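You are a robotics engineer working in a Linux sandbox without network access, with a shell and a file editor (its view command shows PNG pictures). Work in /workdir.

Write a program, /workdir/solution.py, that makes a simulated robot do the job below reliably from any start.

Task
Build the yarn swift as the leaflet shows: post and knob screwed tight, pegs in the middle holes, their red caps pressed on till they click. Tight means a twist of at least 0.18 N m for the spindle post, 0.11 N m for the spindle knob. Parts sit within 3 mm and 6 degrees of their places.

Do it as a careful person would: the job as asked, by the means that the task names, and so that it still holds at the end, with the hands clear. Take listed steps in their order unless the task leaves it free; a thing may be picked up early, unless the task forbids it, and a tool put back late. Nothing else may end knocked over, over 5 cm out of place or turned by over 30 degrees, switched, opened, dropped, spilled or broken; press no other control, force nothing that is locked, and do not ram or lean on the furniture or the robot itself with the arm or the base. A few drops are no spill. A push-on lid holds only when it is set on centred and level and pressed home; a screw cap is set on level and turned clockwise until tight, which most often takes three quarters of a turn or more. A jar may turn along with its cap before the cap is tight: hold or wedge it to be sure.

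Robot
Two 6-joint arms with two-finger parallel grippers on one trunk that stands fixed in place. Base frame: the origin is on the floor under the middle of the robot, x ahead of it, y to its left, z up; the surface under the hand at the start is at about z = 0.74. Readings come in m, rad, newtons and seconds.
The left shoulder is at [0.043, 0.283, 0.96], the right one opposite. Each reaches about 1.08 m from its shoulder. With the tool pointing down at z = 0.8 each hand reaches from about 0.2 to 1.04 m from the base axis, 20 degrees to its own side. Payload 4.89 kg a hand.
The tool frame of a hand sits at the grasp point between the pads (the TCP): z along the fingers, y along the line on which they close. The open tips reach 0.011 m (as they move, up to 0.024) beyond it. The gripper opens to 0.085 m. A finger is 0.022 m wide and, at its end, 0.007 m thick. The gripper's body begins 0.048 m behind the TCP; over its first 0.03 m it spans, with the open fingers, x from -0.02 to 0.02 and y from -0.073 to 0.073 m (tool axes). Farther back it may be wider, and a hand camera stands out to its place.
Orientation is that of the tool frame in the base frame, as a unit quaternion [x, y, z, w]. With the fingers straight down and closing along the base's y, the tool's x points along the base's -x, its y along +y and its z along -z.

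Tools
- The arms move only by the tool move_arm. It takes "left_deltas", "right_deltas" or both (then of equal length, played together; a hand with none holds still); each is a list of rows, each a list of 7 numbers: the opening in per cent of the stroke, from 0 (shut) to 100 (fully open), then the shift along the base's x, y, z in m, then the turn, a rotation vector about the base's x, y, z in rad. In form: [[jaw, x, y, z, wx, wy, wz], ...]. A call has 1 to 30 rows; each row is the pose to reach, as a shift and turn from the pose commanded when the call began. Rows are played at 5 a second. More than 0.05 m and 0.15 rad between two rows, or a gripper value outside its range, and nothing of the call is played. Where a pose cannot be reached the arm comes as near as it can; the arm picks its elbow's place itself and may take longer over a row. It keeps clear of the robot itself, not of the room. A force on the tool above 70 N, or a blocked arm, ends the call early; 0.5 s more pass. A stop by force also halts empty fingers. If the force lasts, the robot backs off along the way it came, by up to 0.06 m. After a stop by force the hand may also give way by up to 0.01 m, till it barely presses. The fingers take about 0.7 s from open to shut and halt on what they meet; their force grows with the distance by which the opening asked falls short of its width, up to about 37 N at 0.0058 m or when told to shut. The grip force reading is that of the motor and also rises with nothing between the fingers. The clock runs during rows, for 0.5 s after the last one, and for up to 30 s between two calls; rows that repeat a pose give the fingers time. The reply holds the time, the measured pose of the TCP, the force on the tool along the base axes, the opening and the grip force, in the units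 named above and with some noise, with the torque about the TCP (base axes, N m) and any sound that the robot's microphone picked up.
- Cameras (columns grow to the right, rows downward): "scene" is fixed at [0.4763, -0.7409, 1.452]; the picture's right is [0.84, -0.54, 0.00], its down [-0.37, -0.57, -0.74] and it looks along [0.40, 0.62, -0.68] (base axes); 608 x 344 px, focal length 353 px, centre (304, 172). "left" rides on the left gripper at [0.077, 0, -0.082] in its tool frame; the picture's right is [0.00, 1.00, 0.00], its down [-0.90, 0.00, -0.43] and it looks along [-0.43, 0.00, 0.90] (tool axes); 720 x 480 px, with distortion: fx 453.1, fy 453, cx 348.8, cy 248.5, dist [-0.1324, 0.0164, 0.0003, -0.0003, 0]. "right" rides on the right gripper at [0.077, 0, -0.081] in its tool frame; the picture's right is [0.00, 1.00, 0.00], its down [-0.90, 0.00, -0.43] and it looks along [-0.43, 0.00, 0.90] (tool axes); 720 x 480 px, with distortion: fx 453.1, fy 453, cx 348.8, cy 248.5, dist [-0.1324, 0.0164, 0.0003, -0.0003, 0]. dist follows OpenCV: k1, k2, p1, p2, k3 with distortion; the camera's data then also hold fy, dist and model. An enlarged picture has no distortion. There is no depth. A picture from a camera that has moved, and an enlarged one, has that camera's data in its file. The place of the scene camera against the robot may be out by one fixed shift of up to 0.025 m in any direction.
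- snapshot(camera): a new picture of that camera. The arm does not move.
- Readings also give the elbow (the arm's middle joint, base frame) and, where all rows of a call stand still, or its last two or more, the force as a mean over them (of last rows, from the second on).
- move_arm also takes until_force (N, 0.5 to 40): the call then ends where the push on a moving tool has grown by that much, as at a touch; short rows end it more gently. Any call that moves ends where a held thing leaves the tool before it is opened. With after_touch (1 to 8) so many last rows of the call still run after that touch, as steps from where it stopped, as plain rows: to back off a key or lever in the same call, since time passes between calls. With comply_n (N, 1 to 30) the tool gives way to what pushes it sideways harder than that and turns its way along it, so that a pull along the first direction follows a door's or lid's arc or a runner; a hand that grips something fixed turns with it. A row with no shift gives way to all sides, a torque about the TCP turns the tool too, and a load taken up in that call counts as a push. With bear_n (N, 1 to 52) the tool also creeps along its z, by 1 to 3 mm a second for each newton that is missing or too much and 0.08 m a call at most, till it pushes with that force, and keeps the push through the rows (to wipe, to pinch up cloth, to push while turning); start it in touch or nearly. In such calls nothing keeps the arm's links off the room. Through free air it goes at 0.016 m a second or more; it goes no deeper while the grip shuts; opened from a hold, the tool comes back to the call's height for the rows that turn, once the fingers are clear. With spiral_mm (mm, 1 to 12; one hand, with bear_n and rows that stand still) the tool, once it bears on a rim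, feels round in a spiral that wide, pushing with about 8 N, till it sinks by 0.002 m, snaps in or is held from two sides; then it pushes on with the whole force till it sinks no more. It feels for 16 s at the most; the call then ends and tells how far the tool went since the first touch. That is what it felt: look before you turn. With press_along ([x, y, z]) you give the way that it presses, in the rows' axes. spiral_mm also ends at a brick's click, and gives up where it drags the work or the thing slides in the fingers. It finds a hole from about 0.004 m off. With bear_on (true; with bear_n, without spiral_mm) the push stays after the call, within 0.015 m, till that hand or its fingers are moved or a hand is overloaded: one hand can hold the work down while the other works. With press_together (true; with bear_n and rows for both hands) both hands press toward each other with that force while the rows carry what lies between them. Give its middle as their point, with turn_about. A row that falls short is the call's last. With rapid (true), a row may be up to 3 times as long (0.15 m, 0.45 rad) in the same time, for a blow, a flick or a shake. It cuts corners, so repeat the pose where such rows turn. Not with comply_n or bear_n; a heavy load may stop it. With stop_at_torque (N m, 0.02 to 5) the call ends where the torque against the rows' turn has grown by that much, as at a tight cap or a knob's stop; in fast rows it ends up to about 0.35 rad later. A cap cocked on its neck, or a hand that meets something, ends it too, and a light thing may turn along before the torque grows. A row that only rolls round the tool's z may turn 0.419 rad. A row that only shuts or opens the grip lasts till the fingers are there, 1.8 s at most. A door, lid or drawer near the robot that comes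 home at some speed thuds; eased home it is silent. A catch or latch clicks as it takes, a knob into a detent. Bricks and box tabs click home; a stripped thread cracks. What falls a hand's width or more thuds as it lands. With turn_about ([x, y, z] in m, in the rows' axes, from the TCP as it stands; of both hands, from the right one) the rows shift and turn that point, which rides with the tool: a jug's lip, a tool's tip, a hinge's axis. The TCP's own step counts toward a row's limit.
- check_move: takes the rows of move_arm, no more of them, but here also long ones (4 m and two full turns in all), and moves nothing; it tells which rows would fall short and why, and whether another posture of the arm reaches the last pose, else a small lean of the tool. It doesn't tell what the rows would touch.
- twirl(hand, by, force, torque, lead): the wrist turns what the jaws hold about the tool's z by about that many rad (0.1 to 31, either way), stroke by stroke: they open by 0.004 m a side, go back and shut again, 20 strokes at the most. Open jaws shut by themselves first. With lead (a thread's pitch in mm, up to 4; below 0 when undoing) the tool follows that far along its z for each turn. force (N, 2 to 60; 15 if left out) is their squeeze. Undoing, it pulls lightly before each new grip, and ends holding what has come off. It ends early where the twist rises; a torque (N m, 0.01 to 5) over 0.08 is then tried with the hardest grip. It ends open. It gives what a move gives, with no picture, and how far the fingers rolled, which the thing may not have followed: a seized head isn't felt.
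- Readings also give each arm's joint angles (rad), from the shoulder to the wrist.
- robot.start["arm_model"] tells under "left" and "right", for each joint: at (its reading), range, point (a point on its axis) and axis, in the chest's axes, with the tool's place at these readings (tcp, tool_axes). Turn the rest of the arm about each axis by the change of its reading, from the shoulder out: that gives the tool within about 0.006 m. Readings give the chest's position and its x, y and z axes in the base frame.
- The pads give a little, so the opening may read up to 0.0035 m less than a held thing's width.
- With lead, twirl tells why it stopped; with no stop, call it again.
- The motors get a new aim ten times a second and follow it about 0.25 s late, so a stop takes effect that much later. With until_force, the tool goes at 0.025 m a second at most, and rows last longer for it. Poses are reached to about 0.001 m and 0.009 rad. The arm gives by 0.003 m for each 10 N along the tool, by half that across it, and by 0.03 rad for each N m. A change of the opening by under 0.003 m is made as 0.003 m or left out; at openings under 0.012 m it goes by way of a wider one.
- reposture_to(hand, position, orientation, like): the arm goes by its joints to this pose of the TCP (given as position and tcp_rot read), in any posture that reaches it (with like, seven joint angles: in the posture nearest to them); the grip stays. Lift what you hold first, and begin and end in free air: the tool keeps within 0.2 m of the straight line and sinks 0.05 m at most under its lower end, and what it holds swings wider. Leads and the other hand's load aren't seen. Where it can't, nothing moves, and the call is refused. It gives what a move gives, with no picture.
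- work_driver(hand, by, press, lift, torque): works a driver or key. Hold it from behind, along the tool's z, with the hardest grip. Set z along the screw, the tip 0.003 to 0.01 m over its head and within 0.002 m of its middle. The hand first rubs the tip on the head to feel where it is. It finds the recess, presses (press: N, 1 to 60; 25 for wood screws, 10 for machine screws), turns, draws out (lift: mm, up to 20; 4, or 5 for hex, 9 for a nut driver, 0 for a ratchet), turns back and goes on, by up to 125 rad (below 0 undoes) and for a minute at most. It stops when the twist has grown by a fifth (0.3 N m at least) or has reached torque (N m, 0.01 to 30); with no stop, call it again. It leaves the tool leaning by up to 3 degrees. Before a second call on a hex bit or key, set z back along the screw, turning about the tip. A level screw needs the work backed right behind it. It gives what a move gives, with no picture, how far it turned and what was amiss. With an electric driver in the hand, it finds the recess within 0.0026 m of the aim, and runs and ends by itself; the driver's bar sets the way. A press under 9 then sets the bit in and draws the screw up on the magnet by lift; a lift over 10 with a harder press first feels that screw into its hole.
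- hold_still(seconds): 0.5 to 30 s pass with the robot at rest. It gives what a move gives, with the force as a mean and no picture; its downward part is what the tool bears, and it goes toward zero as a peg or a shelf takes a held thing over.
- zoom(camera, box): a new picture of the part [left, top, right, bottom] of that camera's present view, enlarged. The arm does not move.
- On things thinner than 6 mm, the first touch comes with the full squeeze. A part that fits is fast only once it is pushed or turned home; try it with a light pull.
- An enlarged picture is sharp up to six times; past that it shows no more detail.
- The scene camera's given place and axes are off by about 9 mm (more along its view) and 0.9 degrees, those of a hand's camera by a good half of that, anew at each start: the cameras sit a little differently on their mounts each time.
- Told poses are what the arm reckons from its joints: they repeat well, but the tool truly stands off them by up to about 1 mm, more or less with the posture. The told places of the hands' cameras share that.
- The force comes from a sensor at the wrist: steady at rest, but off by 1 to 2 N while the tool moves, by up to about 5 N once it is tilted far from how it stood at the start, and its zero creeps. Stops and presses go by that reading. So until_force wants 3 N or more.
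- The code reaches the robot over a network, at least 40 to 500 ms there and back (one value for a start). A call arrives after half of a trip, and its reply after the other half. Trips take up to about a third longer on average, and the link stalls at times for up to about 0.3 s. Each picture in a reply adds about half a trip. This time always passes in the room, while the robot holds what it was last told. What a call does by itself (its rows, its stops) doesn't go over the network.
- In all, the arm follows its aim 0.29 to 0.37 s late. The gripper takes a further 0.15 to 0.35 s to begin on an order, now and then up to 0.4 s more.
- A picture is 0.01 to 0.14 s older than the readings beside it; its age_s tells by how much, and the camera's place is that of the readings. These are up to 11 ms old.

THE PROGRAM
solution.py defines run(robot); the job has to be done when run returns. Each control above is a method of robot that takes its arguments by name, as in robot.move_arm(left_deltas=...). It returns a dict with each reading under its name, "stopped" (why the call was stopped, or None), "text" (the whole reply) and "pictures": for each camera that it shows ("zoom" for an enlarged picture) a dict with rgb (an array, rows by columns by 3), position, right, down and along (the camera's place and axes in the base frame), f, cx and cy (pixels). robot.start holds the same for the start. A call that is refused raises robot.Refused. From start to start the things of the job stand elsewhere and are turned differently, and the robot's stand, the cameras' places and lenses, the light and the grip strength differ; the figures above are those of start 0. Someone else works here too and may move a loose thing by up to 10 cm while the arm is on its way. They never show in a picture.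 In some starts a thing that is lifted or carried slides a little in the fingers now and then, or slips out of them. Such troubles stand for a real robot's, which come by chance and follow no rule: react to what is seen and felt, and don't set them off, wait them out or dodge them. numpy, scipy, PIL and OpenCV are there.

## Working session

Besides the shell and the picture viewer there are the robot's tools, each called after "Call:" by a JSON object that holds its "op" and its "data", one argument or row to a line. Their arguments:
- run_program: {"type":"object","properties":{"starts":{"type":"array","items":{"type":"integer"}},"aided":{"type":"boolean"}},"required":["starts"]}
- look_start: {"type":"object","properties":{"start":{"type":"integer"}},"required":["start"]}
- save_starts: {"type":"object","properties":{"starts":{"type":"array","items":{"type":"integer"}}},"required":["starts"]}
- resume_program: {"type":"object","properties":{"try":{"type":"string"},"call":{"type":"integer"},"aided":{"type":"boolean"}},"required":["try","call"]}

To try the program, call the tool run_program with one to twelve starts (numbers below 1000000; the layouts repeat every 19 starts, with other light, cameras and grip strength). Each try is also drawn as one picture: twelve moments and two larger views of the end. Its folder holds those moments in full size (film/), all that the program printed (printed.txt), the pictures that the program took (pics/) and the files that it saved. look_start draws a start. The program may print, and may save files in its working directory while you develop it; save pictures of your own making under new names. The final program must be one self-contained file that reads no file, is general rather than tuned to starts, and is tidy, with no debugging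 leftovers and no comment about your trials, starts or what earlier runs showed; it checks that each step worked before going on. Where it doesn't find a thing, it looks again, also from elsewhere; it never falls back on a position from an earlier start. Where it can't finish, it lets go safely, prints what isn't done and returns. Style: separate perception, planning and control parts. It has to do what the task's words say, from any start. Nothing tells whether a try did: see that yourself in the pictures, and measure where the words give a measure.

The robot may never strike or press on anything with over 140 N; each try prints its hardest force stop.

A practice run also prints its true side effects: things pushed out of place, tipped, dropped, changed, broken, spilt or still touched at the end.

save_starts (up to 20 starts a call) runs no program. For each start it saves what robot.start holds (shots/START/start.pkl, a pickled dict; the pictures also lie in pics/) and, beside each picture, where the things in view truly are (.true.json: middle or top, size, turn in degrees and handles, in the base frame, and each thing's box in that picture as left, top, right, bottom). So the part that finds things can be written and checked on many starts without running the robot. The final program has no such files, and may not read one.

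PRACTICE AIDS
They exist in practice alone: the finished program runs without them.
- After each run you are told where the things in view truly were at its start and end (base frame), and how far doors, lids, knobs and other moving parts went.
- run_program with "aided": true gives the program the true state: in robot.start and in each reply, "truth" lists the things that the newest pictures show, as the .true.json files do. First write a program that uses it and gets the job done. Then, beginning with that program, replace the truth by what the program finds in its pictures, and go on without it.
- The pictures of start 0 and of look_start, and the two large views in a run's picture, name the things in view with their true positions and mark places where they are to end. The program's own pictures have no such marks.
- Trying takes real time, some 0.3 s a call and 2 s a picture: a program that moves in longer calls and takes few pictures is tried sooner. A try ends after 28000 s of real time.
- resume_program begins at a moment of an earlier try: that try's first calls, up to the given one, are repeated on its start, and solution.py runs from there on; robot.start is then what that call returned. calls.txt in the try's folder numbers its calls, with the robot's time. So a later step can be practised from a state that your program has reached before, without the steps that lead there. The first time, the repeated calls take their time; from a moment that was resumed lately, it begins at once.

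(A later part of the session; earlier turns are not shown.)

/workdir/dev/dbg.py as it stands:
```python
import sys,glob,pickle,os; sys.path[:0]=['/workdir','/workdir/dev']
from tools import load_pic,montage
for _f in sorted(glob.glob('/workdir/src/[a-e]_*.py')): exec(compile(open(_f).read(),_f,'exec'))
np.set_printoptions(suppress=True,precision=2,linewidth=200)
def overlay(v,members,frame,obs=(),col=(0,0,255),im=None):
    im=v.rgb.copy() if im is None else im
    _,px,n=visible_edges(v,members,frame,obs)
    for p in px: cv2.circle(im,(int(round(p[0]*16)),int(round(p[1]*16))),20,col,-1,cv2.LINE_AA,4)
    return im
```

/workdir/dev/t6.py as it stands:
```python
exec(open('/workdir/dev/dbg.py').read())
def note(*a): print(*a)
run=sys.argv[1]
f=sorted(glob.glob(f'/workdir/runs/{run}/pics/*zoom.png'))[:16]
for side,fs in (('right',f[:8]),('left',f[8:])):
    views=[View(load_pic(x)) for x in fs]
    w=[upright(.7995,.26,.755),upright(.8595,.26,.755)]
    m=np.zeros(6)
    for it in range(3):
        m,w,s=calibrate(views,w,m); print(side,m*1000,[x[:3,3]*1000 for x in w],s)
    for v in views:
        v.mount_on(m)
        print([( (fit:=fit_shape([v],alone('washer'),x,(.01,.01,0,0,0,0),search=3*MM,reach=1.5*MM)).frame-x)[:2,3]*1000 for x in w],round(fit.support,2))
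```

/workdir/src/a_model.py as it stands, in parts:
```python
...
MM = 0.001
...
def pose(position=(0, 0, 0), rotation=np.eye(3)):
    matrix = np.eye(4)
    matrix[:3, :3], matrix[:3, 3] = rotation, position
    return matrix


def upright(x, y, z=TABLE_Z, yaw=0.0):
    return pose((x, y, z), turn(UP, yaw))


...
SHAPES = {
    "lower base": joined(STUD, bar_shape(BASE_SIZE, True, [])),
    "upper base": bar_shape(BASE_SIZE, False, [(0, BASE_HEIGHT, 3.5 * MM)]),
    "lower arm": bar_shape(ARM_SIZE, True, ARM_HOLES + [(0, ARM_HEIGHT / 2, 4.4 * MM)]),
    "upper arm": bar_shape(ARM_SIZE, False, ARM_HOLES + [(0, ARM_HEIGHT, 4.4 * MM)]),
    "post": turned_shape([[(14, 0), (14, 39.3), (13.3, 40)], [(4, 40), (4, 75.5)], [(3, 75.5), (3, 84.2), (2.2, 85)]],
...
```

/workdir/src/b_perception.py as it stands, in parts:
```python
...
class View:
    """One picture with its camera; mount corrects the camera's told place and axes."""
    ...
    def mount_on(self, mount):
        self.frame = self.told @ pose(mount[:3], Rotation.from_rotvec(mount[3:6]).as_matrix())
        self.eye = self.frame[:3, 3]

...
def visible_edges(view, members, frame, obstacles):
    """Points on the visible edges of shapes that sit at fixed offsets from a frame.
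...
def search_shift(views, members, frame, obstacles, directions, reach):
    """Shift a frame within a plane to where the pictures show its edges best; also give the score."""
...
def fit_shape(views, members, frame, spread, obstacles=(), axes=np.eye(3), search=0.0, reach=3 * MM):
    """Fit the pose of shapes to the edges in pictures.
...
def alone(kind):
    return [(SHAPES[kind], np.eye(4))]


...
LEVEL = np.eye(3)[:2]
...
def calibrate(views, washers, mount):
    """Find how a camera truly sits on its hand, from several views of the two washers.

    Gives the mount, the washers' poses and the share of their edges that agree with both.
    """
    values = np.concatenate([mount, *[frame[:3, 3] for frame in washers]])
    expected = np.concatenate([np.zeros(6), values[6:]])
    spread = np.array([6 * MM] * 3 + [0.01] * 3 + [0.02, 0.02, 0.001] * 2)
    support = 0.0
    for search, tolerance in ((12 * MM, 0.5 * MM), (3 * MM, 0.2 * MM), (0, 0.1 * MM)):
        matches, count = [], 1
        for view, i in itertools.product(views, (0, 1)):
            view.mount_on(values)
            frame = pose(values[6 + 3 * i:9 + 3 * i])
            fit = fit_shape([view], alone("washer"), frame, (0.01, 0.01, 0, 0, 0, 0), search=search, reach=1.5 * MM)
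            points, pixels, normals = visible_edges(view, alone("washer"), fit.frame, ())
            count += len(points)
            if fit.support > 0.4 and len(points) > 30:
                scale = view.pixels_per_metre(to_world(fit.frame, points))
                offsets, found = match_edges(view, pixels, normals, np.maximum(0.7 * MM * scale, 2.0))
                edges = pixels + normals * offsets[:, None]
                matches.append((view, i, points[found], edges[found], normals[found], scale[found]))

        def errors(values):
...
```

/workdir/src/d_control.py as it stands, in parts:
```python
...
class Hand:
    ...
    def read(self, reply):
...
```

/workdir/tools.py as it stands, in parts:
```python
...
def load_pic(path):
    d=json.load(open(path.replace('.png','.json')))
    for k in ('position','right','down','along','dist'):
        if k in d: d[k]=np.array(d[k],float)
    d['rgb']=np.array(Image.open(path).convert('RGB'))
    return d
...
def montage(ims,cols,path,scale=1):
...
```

```bash
cd /workdir && cut -c1-150 runs/029_start2/log.txt | grep -v "check\|inspect\| down \|closed\|STATE\|stroke False" | sed -n 10,190p
```

```text
52 site [ 0.73 -0.08] 1.047
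52 PICK upper base by right 0.0 1.182 [ 0.75 -0.08  0.74] [ 0.29  0.91  1.25  0.    0.   -1.31]
62 in hand upper base [ 0.17 -1.17  0.    0.   -3.69  1.14] 0.915 106
66 in hand upper base [-1.01  0.58 -0.    0.    1.25 -0.77] 1.0 110
68  lowered [ 0.49 -0.54  0.  ] [-0.3  0.1  0.1] [-0.06 -0.15  0.  ]
70 PICK lower base seat right 0.0 0.325 [ 0.84 -0.03  0.74] [ 0.3   1.16  0.72  0.    0.   -1.15]
78   STOPPED stopped in row 6 (right hand): the held thing left the tool; the commanded pose is now the measured one
78 TROUBLE the lower base left the right hand
99 survey lost []
99 PICK lower base seat right 0.0 0.347 [ 0.85 -0.04  0.74] [ 0.3   1.17  0.71  0.    0.   -1.12]
102 TROUBLE the lower base is not where it was
123 survey lost []
123 PICK lower base seat left 0.756 1.915 [0.9  0.03 0.74] [-0.21  1.35  0.34  0.   -0.15 -1.59]
134 in hand lower base [-0.26 -1.56 -0.   -0.    0.21 -1.1 ] 0.906 286
134    SLID [-0.2  -1.57 -0.14  0.01  1.32 -0.99] 0.91 290
137 in hand lower base [-0.48  0.17  0.    0.    0.38  1.76] 0.926 285
139  lowered [0.3  0.2  0.44] [ 0.5  0.4 -1.2] [-0.12  0.    0.02]
143 PICK upper base seat right 0.66 0.821 [ 0.81 -0.54  0.74] [-0.31  1.    1.05  0.    0.   -0.31]
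154 in hand upper base [ 0.32 -0.62  0.   -0.    0.26 -2.17] 0.967 123
158 in hand upper base [ 0.92  0.85  0.   -0.    0.02  5.16] 0.65 123
158    SLID [ -0.42   0.59   2.45   0.13 -36.72   3.13] 0.912 125
159 swift False [-1.85 -0.46  0.  ] -0.003 0.893 215
160 seat upper base [ 0.04 -0.04  0.  ] 0.911 169
163  lowered [ 0.39 -0.1   8.94] [ 0.5 -0.1 -1.3] [-0.07 -0.02  0.02]
164  SPIRAL [-0.8   2.94 -1.84] [-1.8 -0.2  8.4] [-0.1   0.06 -0.14]
168 PICK post by left 0.0 0.452 [0.68 0.24 0.75] [-0.33  0.78  1.61 -0.09  0.59  1.41]
176 in hand post [-0.25  0.81  0.    0.   -0.25 18.92] 0.868 76
179 in hand post [-0.53 -0.34 -0.   -0.    3.11 -4.28] 0.622 74
179    SLID [-0.33 -0.48  0.48  0.19 43.03 -7.61] 0.781 73
181  lowered [0.01 0.42 1.11] [-0.8  1.3  1.6] [-0.1   0.11 -0.06]
183 PICK post seat left 0.0 0.018 [0.69 0.24 0.74] [-0.07  0.65  1.67  0.    0.   -0.07]
190 in hand post [-0.35 -0.18  0.    0.    2.76 -0.01] 0.734 124
193 in hand post [-0.19  0.28  0.   -0.    1.87 -0.03] 0.754 122
194 swift False [ 1.07 -0.15  0.  ] 0.007 0.646 370
195 seat post [0.08 0.17 0.  ] 0.885 26
198  lowered [0.46 0.23 5.8 ] [ 0.6  0.2 -0.7] [-0.1   0.03  0.  ]
241  stroke True 5.895 [ 0.7  0.2 -5.2] [ 0.1  1.9 -0.1] [-0.07  0.12 -0.01]
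248  tighten -0.952 0.0 [0.  0.8 4. ]
249  tighten -0.903 0.05 [-1.9  2.2  5.9]
250  tighten -0.85 0.04 [-1.7  2.   5.5]
251  tighten -0.802 0.01 [1.3 0.  4.4]
252  tighten -0.754 0.02 [0.1 0.9 4. ]
253  tighten -0.705 0.03 [-1.5  2.1  5.7]
254  tighten -0.648 0.05 [-1.7  2.   5.6]
255  tighten -0.602 0.02 [-1.   2.1  4.1]
256  tighten -0.554 0.1 [-0.2  1.2  3.9]
257  tighten -0.504 0.13 [-0.9  1.   3.9]
258  tighten -0.456 0.2 [-0.6  0.4  5.3]
259  tighten -0.412 0.23 [-1.4  1.7  5.6]
260  tighten -0.358 0.24 [-0.4  1.1  5.2]
261  tighten -0.307 0.23 [0.4 0.8 5. ]
262  tighten -0.259 0.28 [-0.4  0.9  4.4]
265 PICK washer seat left 0.0 0.789 [0.8  0.26 0.76] [-0.04  0.86  1.3   0.    0.   -0.04]
272 in hand washer [ 0.37 -0.74 -0.   -0.   -0.    0.  ] 0.926 68
275 in hand washer [ 0.37  1.01  0.   -0.    0.    0.  ] 0.939 66
276 swift False [ 2.19 -1.25  0.  ] -0.072 0.419 556
277 seat washer [0.01 0.14 0.  ] 0.876 202
280  lowered [-0.11 -0.22  0.76] [0.2 0.7 0.3] [-0.1   0.1   0.01]
283 PICK spacer seat right 0.6 1.45 [ 0.95 -0.01  0.74] [ 0.3   1.36  0.41  0.3  -0.01  0.04]
293 in hand spacer [ 0.08 -0.66  0.    0.    0.   -0.72] 0.853 68
295 in hand spacer [ 0.46  0.03  0.   -0.    0.   -0.07] 0.957 69
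296 swift False [-1.67 -0.16  0.  ] -0.085 0.511 540
297 seat spacer [-0.87 -0.17  0.  ] 0.953 107
300  lowered [ 0.11 -0.26 -0.26] [ 0.9  0.4 -0.1] [-0.11  0.1  -0.03]
303 PICK lower arm seat left 0.456 0.987 [0.94 0.44 0.74] [ 0.2   1.1   0.85  0.    0.   -2.21]
314 in hand lower arm [-0.42 -0.72 -0.    0.   -2.64  4.71] 0.698 192
314    SLID [ 0.71 -1.08 -2.2   0.    8.54 -0.25] 0.969 193
318 in hand lower arm [-0.27  0.19 -0.   -0.    0.52  7.75] 0.605 190
318    SLID [ -2.14  -0.2    3.53   0.02 -48.52   0.89] 0.964 195
319 swift False [1.26 0.77 0.  ] -0.039 0.494 451
320 seat lower arm [ 0.4  -0.14  0.  ] 0.725 120
323  lowered [ 0.19 -0.15  1.99] [ 0.2  0.6 -0.7] [-0.11  0.02  0.02]
327 PICK upper arm seat right 0.456 0.878 [ 0.81 -0.43  0.74] [-0.18  0.93  1.19  0.    0.   -0.25]
338 in hand upper arm [ 0.59 -0.28 -0.    0.   -0.01  5.78] 1.0 122
342 in hand upper arm [ 0.05  0.35  0.   -0.   -0.44  0.18] 0.992 123
343 swift False [-1.68  0.16  0.  ] -0.002 0.638 271
343 swift True [ 0.64 -0.14  0.  ] -0.002 0.956 273
344 seat upper arm [ 0.09 -0.73  0.  ] 0.756 86
347  lowered [ 0.37 -0.52 13.18] [ 0.4 -0.1  1. ] [-0.04  0.02  0.02]
348  SPIRAL [-2.41  0.02 -0.4 ] [0.1 0.5 0.6] [-0.07  0.05 -0.01]
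352 PICK washer seat left 0.0 0.921 [0.86 0.26 0.76] [-0.03  0.99  1.04  0.    0.   -0.03]
360 in hand washer [ 0.03 -0.39  0.    0.    0.   -0.  ] 0.957 70
363 in hand washer [-0.11  0.49 -0.   -0.    0.    0.  ] 0.897 68
364 swift False [ 0.9  -0.59  0.  ] 0.0 0.545 213
364 swift True [ 0.17 -0.27  0.  ] 0.018 0.567 386
365 seat washer [0.3  0.11 0.  ] 0.88 50
368  lowered [-0.16  0.28  4.18] [0.6 0.6 0.5] [-0.07  0.12  0.  ]
369  SPIRAL [ 2.2  -0.57  1.08] [1.9 0.5 5.9] [-0.03 -0.09 -0.02]
372 PICK knob seat left 0.0 0.206 [0.86 0.18 0.74] [-0.13  1.05  0.94  0.    0.    0.13]
379 in hand knob [-0.28 -0.31  0.   -0.    0.   -0.  ] 1.0 54
382 in hand knob [-0.43  0.65 -0.   -0.    0.    0.01] 1.0 54
383 swift False [-0.21  0.93  0.  ] 0.013 0.523 302
383 swift True [-1.21  0.4   0.  ] 0.018 0.529 401
384 seat knob [-0.32  0.03  0.  ] 0.978 46
387  lowered [-0.02  0.38  5.89] [ 0.6  0.2 -1.1] [-0.04  0.08  0.02]
430  stroke True 5.953 [ 0.4  0.1 -6.4] [0.8 0.4 0.8] [-0.11  0.1  -0.01]
437  tighten -0.957 0.07 [-0.6  0.9  4.9]
438  tighten -0.904 0.13 [-0.4  0.5  4.9]
439  tighten -0.857 0.14 [-0.5  0.9  5.1]
440  tighten -0.806 0.15 [-0.4  1.5  4.6]
441  tighten -0.76 0.17 [-0.5  1.4  5.2]
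444 PICK peg seat right 0.0 0.016 [ 0.91 -0.34  0.76] [-0.06  1.03  0.83  0.    0.   -0.06]
453 in hand peg [-0.14 -0.39  0.   -0.   -0.1  -0.  ] 0.794 102
455 in hand peg [-0.07  0.05 -0.   -0.    0.01 -0.02] 0.792 101
456 swift False [ 0.63 -1.56  0.  ] 0.002 0.695 82
456 swift True [-1.57 -0.89  0.  ] 0.01 0.07 230
457 seat peg [-0.32  2.29  0.09] 0.0 60
457 TROUBLE the seat of the peg is not where it was
461  lowered [ 0.51 -0.19 -0.1 ] [0.1 0.8 0.4] [-0.14  0.01  0.02]
483 swift False [ 0.68 -0.89  0.  ] -0.0 0.639 869
483 swift True [-0.68  0.38  0.  ] -0.001 0.187 2016
483 survey lost []
483 PICK peg seat right 0.0 0.024 [ 0.91 -0.34  0.76] [-0.06  1.03  0.84  0.    0.   -0.06]
490 in hand peg [ 0.45 -0.39  0.   -0.    0.81 -0.01] 0.833 102
493 in hand peg [-0.06 -0.17 -0.    0.   -1.11  0.08] 0.769 104
494 swift False [-1.39 -0.55  0.  ] -0.01 0.558 346
494 swift True [0.68 0.74 0.  ] -0.006 0.893 337
495 seat peg [0.06 0.13 0.63] 1.0 62
498  lowered [-0.02  0.05  0.77] [-0.4  0.3 -0.1] [-0.07 -0.04  0.02]
501 PICK peg seat right 0.0 0.025 [ 0.86 -0.34  0.76] [-0.06  0.9   1.1   0.    0.   -0.06]
509 in hand peg [ 0.55 -0.31 -0.   -0.   -2.53 -0.04] 0.863 102
511 in hand peg [-0.81  0.01 -0.   -0.    2.97  0.01] 0.83 100
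512 swift False [0.98 0.23 0.  ] 0.009 0.667 81
512 swift True [0.   0.65 0.  ] -0.0 0.911 235
513 seat peg [ 0.23  0.09 -0.12] 1.0 59
516  lowered [ 0.22 -0.39  0.72] [-0.3  0.3  0.1] [-0.08 -0.02  0.  ]
519 PICK peg seat right 0.0 0.028 [ 0.81 -0.34  0.76] [-0.07  0.79  1.31  0.    0.   -0.07]
526 in hand peg [ 0.18 -0.35  0.   -0.   -2.61 -0.35] 0.775 102
528 in hand peg [-0.29 -0.47  0.    0.    1.09  0.02] 0.849 106
529 swift False [ 0.04 -0.79  0.  ] -0.002 0.81 142
529 swift True [0.02 0.14 0.  ] 0.01 0.622 286
530 seat peg [-0.09  0.04  0.55] 0.821 67
533  lowered [ 0.32 -0.05  1.15] [-0.3  0.3 -0.2] [-0.06 -0.02  0.01]
536 PICK peg seat right 0.0 0.46 [ 0.76 -0.34  0.76] [-0.07  0.69  1.5   0.    0.   -0.07]
543 in hand peg [ 0.54 -0.58  0.   -0.   -1.87 -0.  ] 0.853 102
546 in hand peg [-0.11  0.08  0.    0.   -0.38  0.12] 0.653 101
546    SLID [ -25.5     0.55   -6.26   -2.35 -353.89  -11.99] 0.701 67
547 swift False [1.27 1.15 0.  ] 0.011 0.691 94
547 swift True [-0.42  0.13  0.  ] 0.001 0.932 222
548 seat peg [0.04 0.16 0.58] 0.97 67
548 TROUBLE the peg has to be gripped anew
553  lowered [-0.    0.02 -2.6 ] [-1.1  0.4 -0.3] [-0.05 -0.11  0.05]
574 swift False [1.27 1.12 0.  ] 0.012 0.65 886
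574 swift True [ 0.13 -1.1   0.  ] -0.009 0.617 2692
574  small peg 0.87 [ 1.1  -0.24  0.75] 0.0 0.474
574 survey lost []
574 TROUBLE there is no way to take the peg
592 swift False [0.   0.12 0.  ] 0.001 0.645 882
592 swift True [-0.09 -0.41  0.  ] 0.001 0.617 2682
592 survey lost []
592 TROUBLE there is no way to take the peg
592 GAVE UP the job does not get on
```

```bash
cd /workdir && grep -n "zoom\|snapshot" runs/029_start2/calls.txt | tail -42 | head -26 | cut -c1-120; python3 - <<'E'
import sys,glob; sys.path[:0]=['/workdir']
from tools import *
f=sorted(glob.glob('/workdir/runs/029_start2/pics/*.png'))
print(len(f),[x.split('/')[-1] for x in f[-34:]])
montage(f[-30:-14],4,'/tmp/a.png',0.5)
E
```

```text
479:479 1105.5 s snapshot
481:481 1109.6 s snapshot
483:483 1112.3 s snapshot
485:485 1136.0 s zoom
490:490 1144.8 s zoom
493:493 1154.9 s zoom
494:494 1155.3 s snapshot
495:495 1155.8 s zoom
501:501 1166.3 s zoom
504:504 1176.4 s zoom
509:509 1185.2 s zoom
511:511 1190.0 s zoom
512:512 1190.4 s snapshot
513:513 1191.0 s zoom
519:519 1201.4 s zoom
521:521 1207.1 s zoom
526:526 1215.7 s zoom
528:528 1219.9 s zoom
529:529 1220.3 s snapshot
530:530 1220.8 s zoom
536:536 1231.0 s zoom
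538:538 1235.8 s zoom
543:543 1244.5 s zoom
546:546 1253.8 s zoom
547:547 1254.5 s snapshot
548:548 1255.1 s zoom
176 ['555_zoom.png', '558_zoom.png', '563_zoom.png', '565_zoom.png', '566_right.png', '567_zoom.png', '573_zoom.png', '575_zoom.png', '580_zoom.png', '582_zoom.png', '583_right.png', '584_zoom.png', '591_zoom.png', '593_zoom.png', '598_zoom.png', '601_zoom.png', '602_right.png', '603_zoom.png', '613_left.png', '615_left.png', '618_left.png', '620_left.png', '624_right.png', '626_right.png', '628_right.png', '630_right.png', '633_left.png', '635_left.png', '637_left.png', '639_left.png', '642_right.png', '644_right.png', '646_right.png', '648_right.png']
```

View /tmp/a.png

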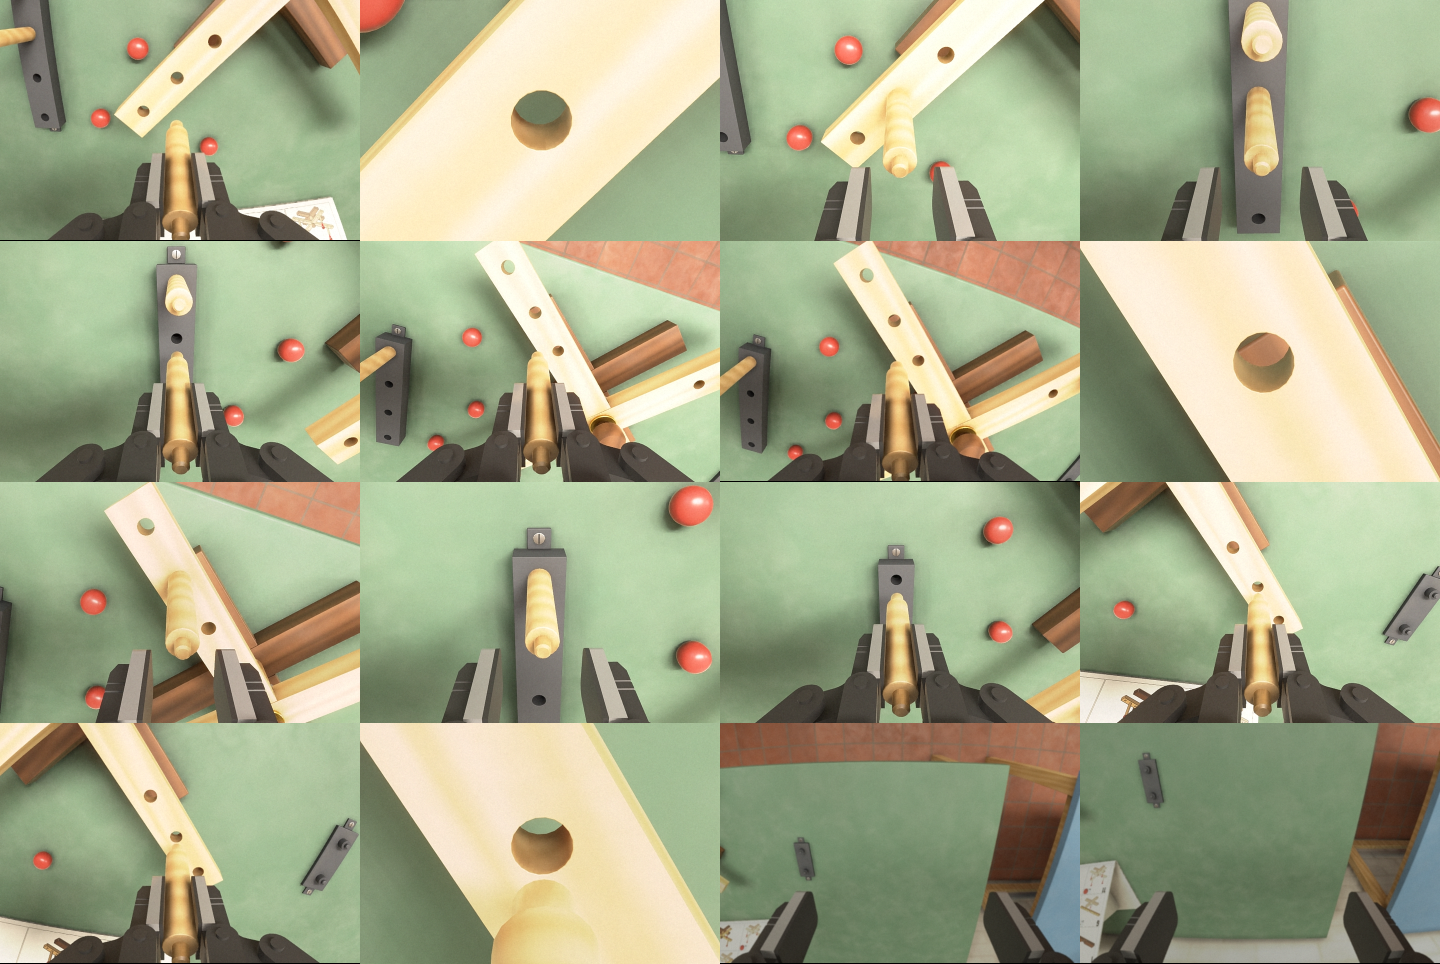

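```bash
cd /workdir && cp -r src src_v2 && python3 - <<'E'
import re
p='src/b_perception.py'; s=open(p).read()

# calibration: joint search for the pair first
old=s[s.index("    for search, tolerance in ((12 * MM, 0.5 * MM)"):s.index("            points, pixels, normals = visible_edges(view, alone(\"washer\"), fit.frame, ())")]
new='''    for search, tolerance in ((28 * MM, 0.5 * MM), (8 * MM, 0.3 * MM), (3 * MM, 0.2 * MM), (MM, 0.1 * MM)):
        matches, count = [], 1
        pair = [(SHAPES["washer"], pose(position)) for position in values[6:].reshape(2, 3)]
        for view, i in itertools.product(views, (0, 1)):
            view.mount_on(values)
            frame = search_shift([view], pair, np.eye(4), (), LEVEL, search)[0] @ pair[i][1]
            fit = fit_shape([view], alone("washer"), frame, (0.01, 0.01, 0, 0, 0, 0), search=search / 5, reach=1.5 * MM)
'''
s=s.replace(old,new)
open(p,'w').write(s)
E
python3 dev/t6.py 029_start1 | grep "^right\|^left"; python3 dev/t6.py 029_start2 | grep "^right\|^left"
```

```text
right [ -0.42   8.29  -9.4  -13.85   1.46   5.87] [array([799.81, 261.57, 755.39]), array([859.99, 261.66, 755.35])] 0.6358803986710964
right [ -2.14   7.17 -10.1  -13.8    0.33   5.42] [array([800.04, 259.17, 754.78]), array([860.16, 259.16, 754.92])] 0.8318936877076412
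right [ -2.14   7.17 -10.1  -13.8    0.32   5.42] [array([800.04, 259.17, 754.78]), array([860.16, 259.16, 754.92])] 0.8318936877076412
left [ 0.14  2.06  7.93  1.73 -5.38 -0.34] [array([799.12, 258.04, 754.78]), array([859.26, 258.09, 754.73])] 0.8132890365448505
left [ 0.14  2.06  7.93  1.73 -5.38 -0.34] [array([799.12, 258.04, 754.78]), array([859.26, 258.09, 754.73])] 0.8132890365448505
left [ 0.14  2.06  7.92  1.73 -5.38 -0.34] [array([799.12, 258.04, 754.78]), array([859.26, 258.09, 754.73])] 0.8132890365448505
right [-3.52 -0.53  3.72 -6.49 10.2   8.06] [array([800.99, 259.66, 754.59]), array([861.07, 259.54, 754.73])] 0.8425249169435216
right [-3.52 -0.53  3.72 -6.49 10.21  8.06] [array([800.99, 259.66, 754.59]), array([861.07, 259.54, 754.73])] 0.8425249169435216
right [-3.52 -0.53  3.72 -6.49 10.21  8.06] [array([800.99, 259.66, 754.59]), array([861.07, 259.54, 754.73])] 0.8431893687707641
left [-3.21  0.06  5.52 -8.68 -3.31 -1.76] [array([801.28, 259.76, 755.45]), array([861.59, 259.83, 755.17])] 0.7840531561461794
left [-3.21  0.06  5.52 -8.68 -3.31 -1.77] [array([801.28, 259.76, 755.45]), array([861.59, 259.83, 755.17])] 0.7840531561461794
left [-3.21  0.06  5.52 -8.68 -3.31 -1.76] [array([801.28, 259.76, 755.45]), array([861.59, 259.83, 755.17])] 0.7840531561461794
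```

```bash
cd /workdir && cat > /tmp/t.py <<'E'
exec(open('/workdir/dev/dbg.py').read())
def note(*a): print(*a)
f=sorted(glob.glob(f'/workdir/runs/029_start1/pics/*zoom.png'))[:8]
views=[View(load_pic(x)) for x in f]
w=[upright(.7995,.26,.755),upright(.8595,.26,.755)]
pair=[(SHAPES['washer'],x) for x in w]; ims=[]
for v in views:
    sh,sc=search_shift([v],pair,np.eye(4),(),LEVEL,.028); im=overlay(v,pair,np.eye(4),col=(255,0,0))
    out=[]
    for i in (0,1):
        fit=fit_shape([v],alone('washer'),sh@w[i],(.01,.01,0,0,0,0),search=.0056,reach=1.5*MM); out+=[(fit.frame-w[i])[:2,3]*1000,round(fit.support,2)]
        im=overlay(v,alone('washer'),fit.frame,im=im)
    print(sh[:2,3]*1000,sc,out); ims.append(im)
montage(ims,4,'/tmp/a.png',0.5)
E
python3 /tmp/t.py
```

```text
[-7.   -9.33] 0.3042937693877477 [array([ -5.76, -10.84]), 0.37, array([-7.02, -9.54]), 0.35]
[-11.67   0.  ] 0.31317802603886447 [array([-9.37, -1.57]), 0.34, array([-14.28,  -2.3 ]), 0.36]
[-11.67  -2.33] 0.25668845974440063 [array([-10.6 ,  -2.92]), 0.5, array([-16.58,  -3.06]), 0.38]
[-2.33  7.  ] 0.30724314279439596 [array([-2.51,  7.14]), 0.32, array([-4.16,  7.42]), 0.35]
[-7.   -4.67] 0.28282078072942957 [array([-8.47, -5.73]), 0.43, array([-13.12,  -5.39]), 0.39]
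[ 2.33 -9.33] 0.3004397501216345 [array([  4.19, -10.5 ]), 0.37, array([ 1.76, -8.05]), 0.4]
[-7. -7.] 0.2781309919131578 [array([-6.99, -5.41]), 0.34, array([-10.95,  -5.09]), 0.33]
[-9.33 -4.67] 0.28743503292567996 [array([-8.52, -5.77]), 0.43, array([-11.68,  -6.45]), 0.43]
```

```bash
cd /workdir && sed -i 's/fit = fit_shape(\[view\], alone("washer"), frame, (0.01, 0.01, 0, 0, 0, 0), search=search \/ 5, reach=1.5 \* MM)/fit = fit_shape([view], alone("washer"), frame, (0.02, 0.02, 0.01, 0, 0, 0), search=search \/ 5)/' src/b_perception.py && python3 dev/t6.py 029_start1 | grep "^right\|^left"; python3 dev/t6.py 029_start2 | grep "^right\|^left"; ls runs | tail -22 | tr '\n' ' '
```

```text
right [ -2.13   7.18 -10.13 -13.77   0.27   5.45] [array([800.03, 259.18, 754.79]), array([860.15, 259.15, 754.92])] 0.8365448504983388
right [ -2.13   7.18 -10.13 -13.77   0.27   5.45] [array([800.03, 259.18, 754.79]), array([860.15, 259.15, 754.92])] 0.8365448504983388
right [ -2.13   7.18 -10.13 -13.77   0.27   5.45] [array([800.03, 259.18, 754.79]), array([860.15, 259.15, 754.92])] 0.8365448504983388
left [ 0.13  2.02  7.92  1.6  -5.41 -0.29] [array([799.12, 258.04, 754.76]), array([859.26, 258.08, 754.7 ])] 0.8093023255813954
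left [ 0.13  2.02  7.92  1.6  -5.4  -0.29] [array([799.12, 258.04, 754.76]), array([859.26, 258.08, 754.7 ])] 0.8093023255813954
left [ 0.13  2.02  7.92  1.6  -5.41 -0.29] [array([799.12, 258.04, 754.76]), array([859.26, 258.08, 754.7 ])] 0.8093023255813954
right [-3.52 -0.51  3.75 -6.34 10.17  8.08] [array([800.99, 259.65, 754.59]), array([861.07, 259.55, 754.72])] 0.837873754152824
right [-3.52 -0.51  3.75 -6.34 10.17  8.08] [array([800.99, 259.65, 754.59]), array([861.07, 259.55, 754.72])] 0.837873754152824
right [-3.52 -0.51  3.75 -6.34 10.17  8.08] [array([800.99, 259.65, 754.59]), array([861.07, 259.55, 754.72])] 0.837873754152824
left [-3.22  0.07  5.52 -8.65 -3.29 -1.76] [array([801.28, 259.76, 755.44]), array([861.59, 259.83, 755.18])] 0.7833887043189369
left [-3.22  0.07  5.52 -8.64 -3.29 -1.76] [array([801.28, 259.76, 755.44]), array([861.59, 259.83, 755.18])] 0.7833887043189369
left [-3.22  0.07  5.52 -8.64 -3.29 -1.76] [array([801.28, 259.76, 755.44]), array([861.59, 259.83, 755.19])] 0.7833887043189369
012_start15 012_start16 012_start17 012_start18 013_start18 014_start18 015_start0 016_start0 017_start0 018_start0 019_start0 020_start0 021_start0 022_start0 023_start0 024_start0 025_start0 026_start0 027_start0 028_start0 029_start1 029_start2 
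```

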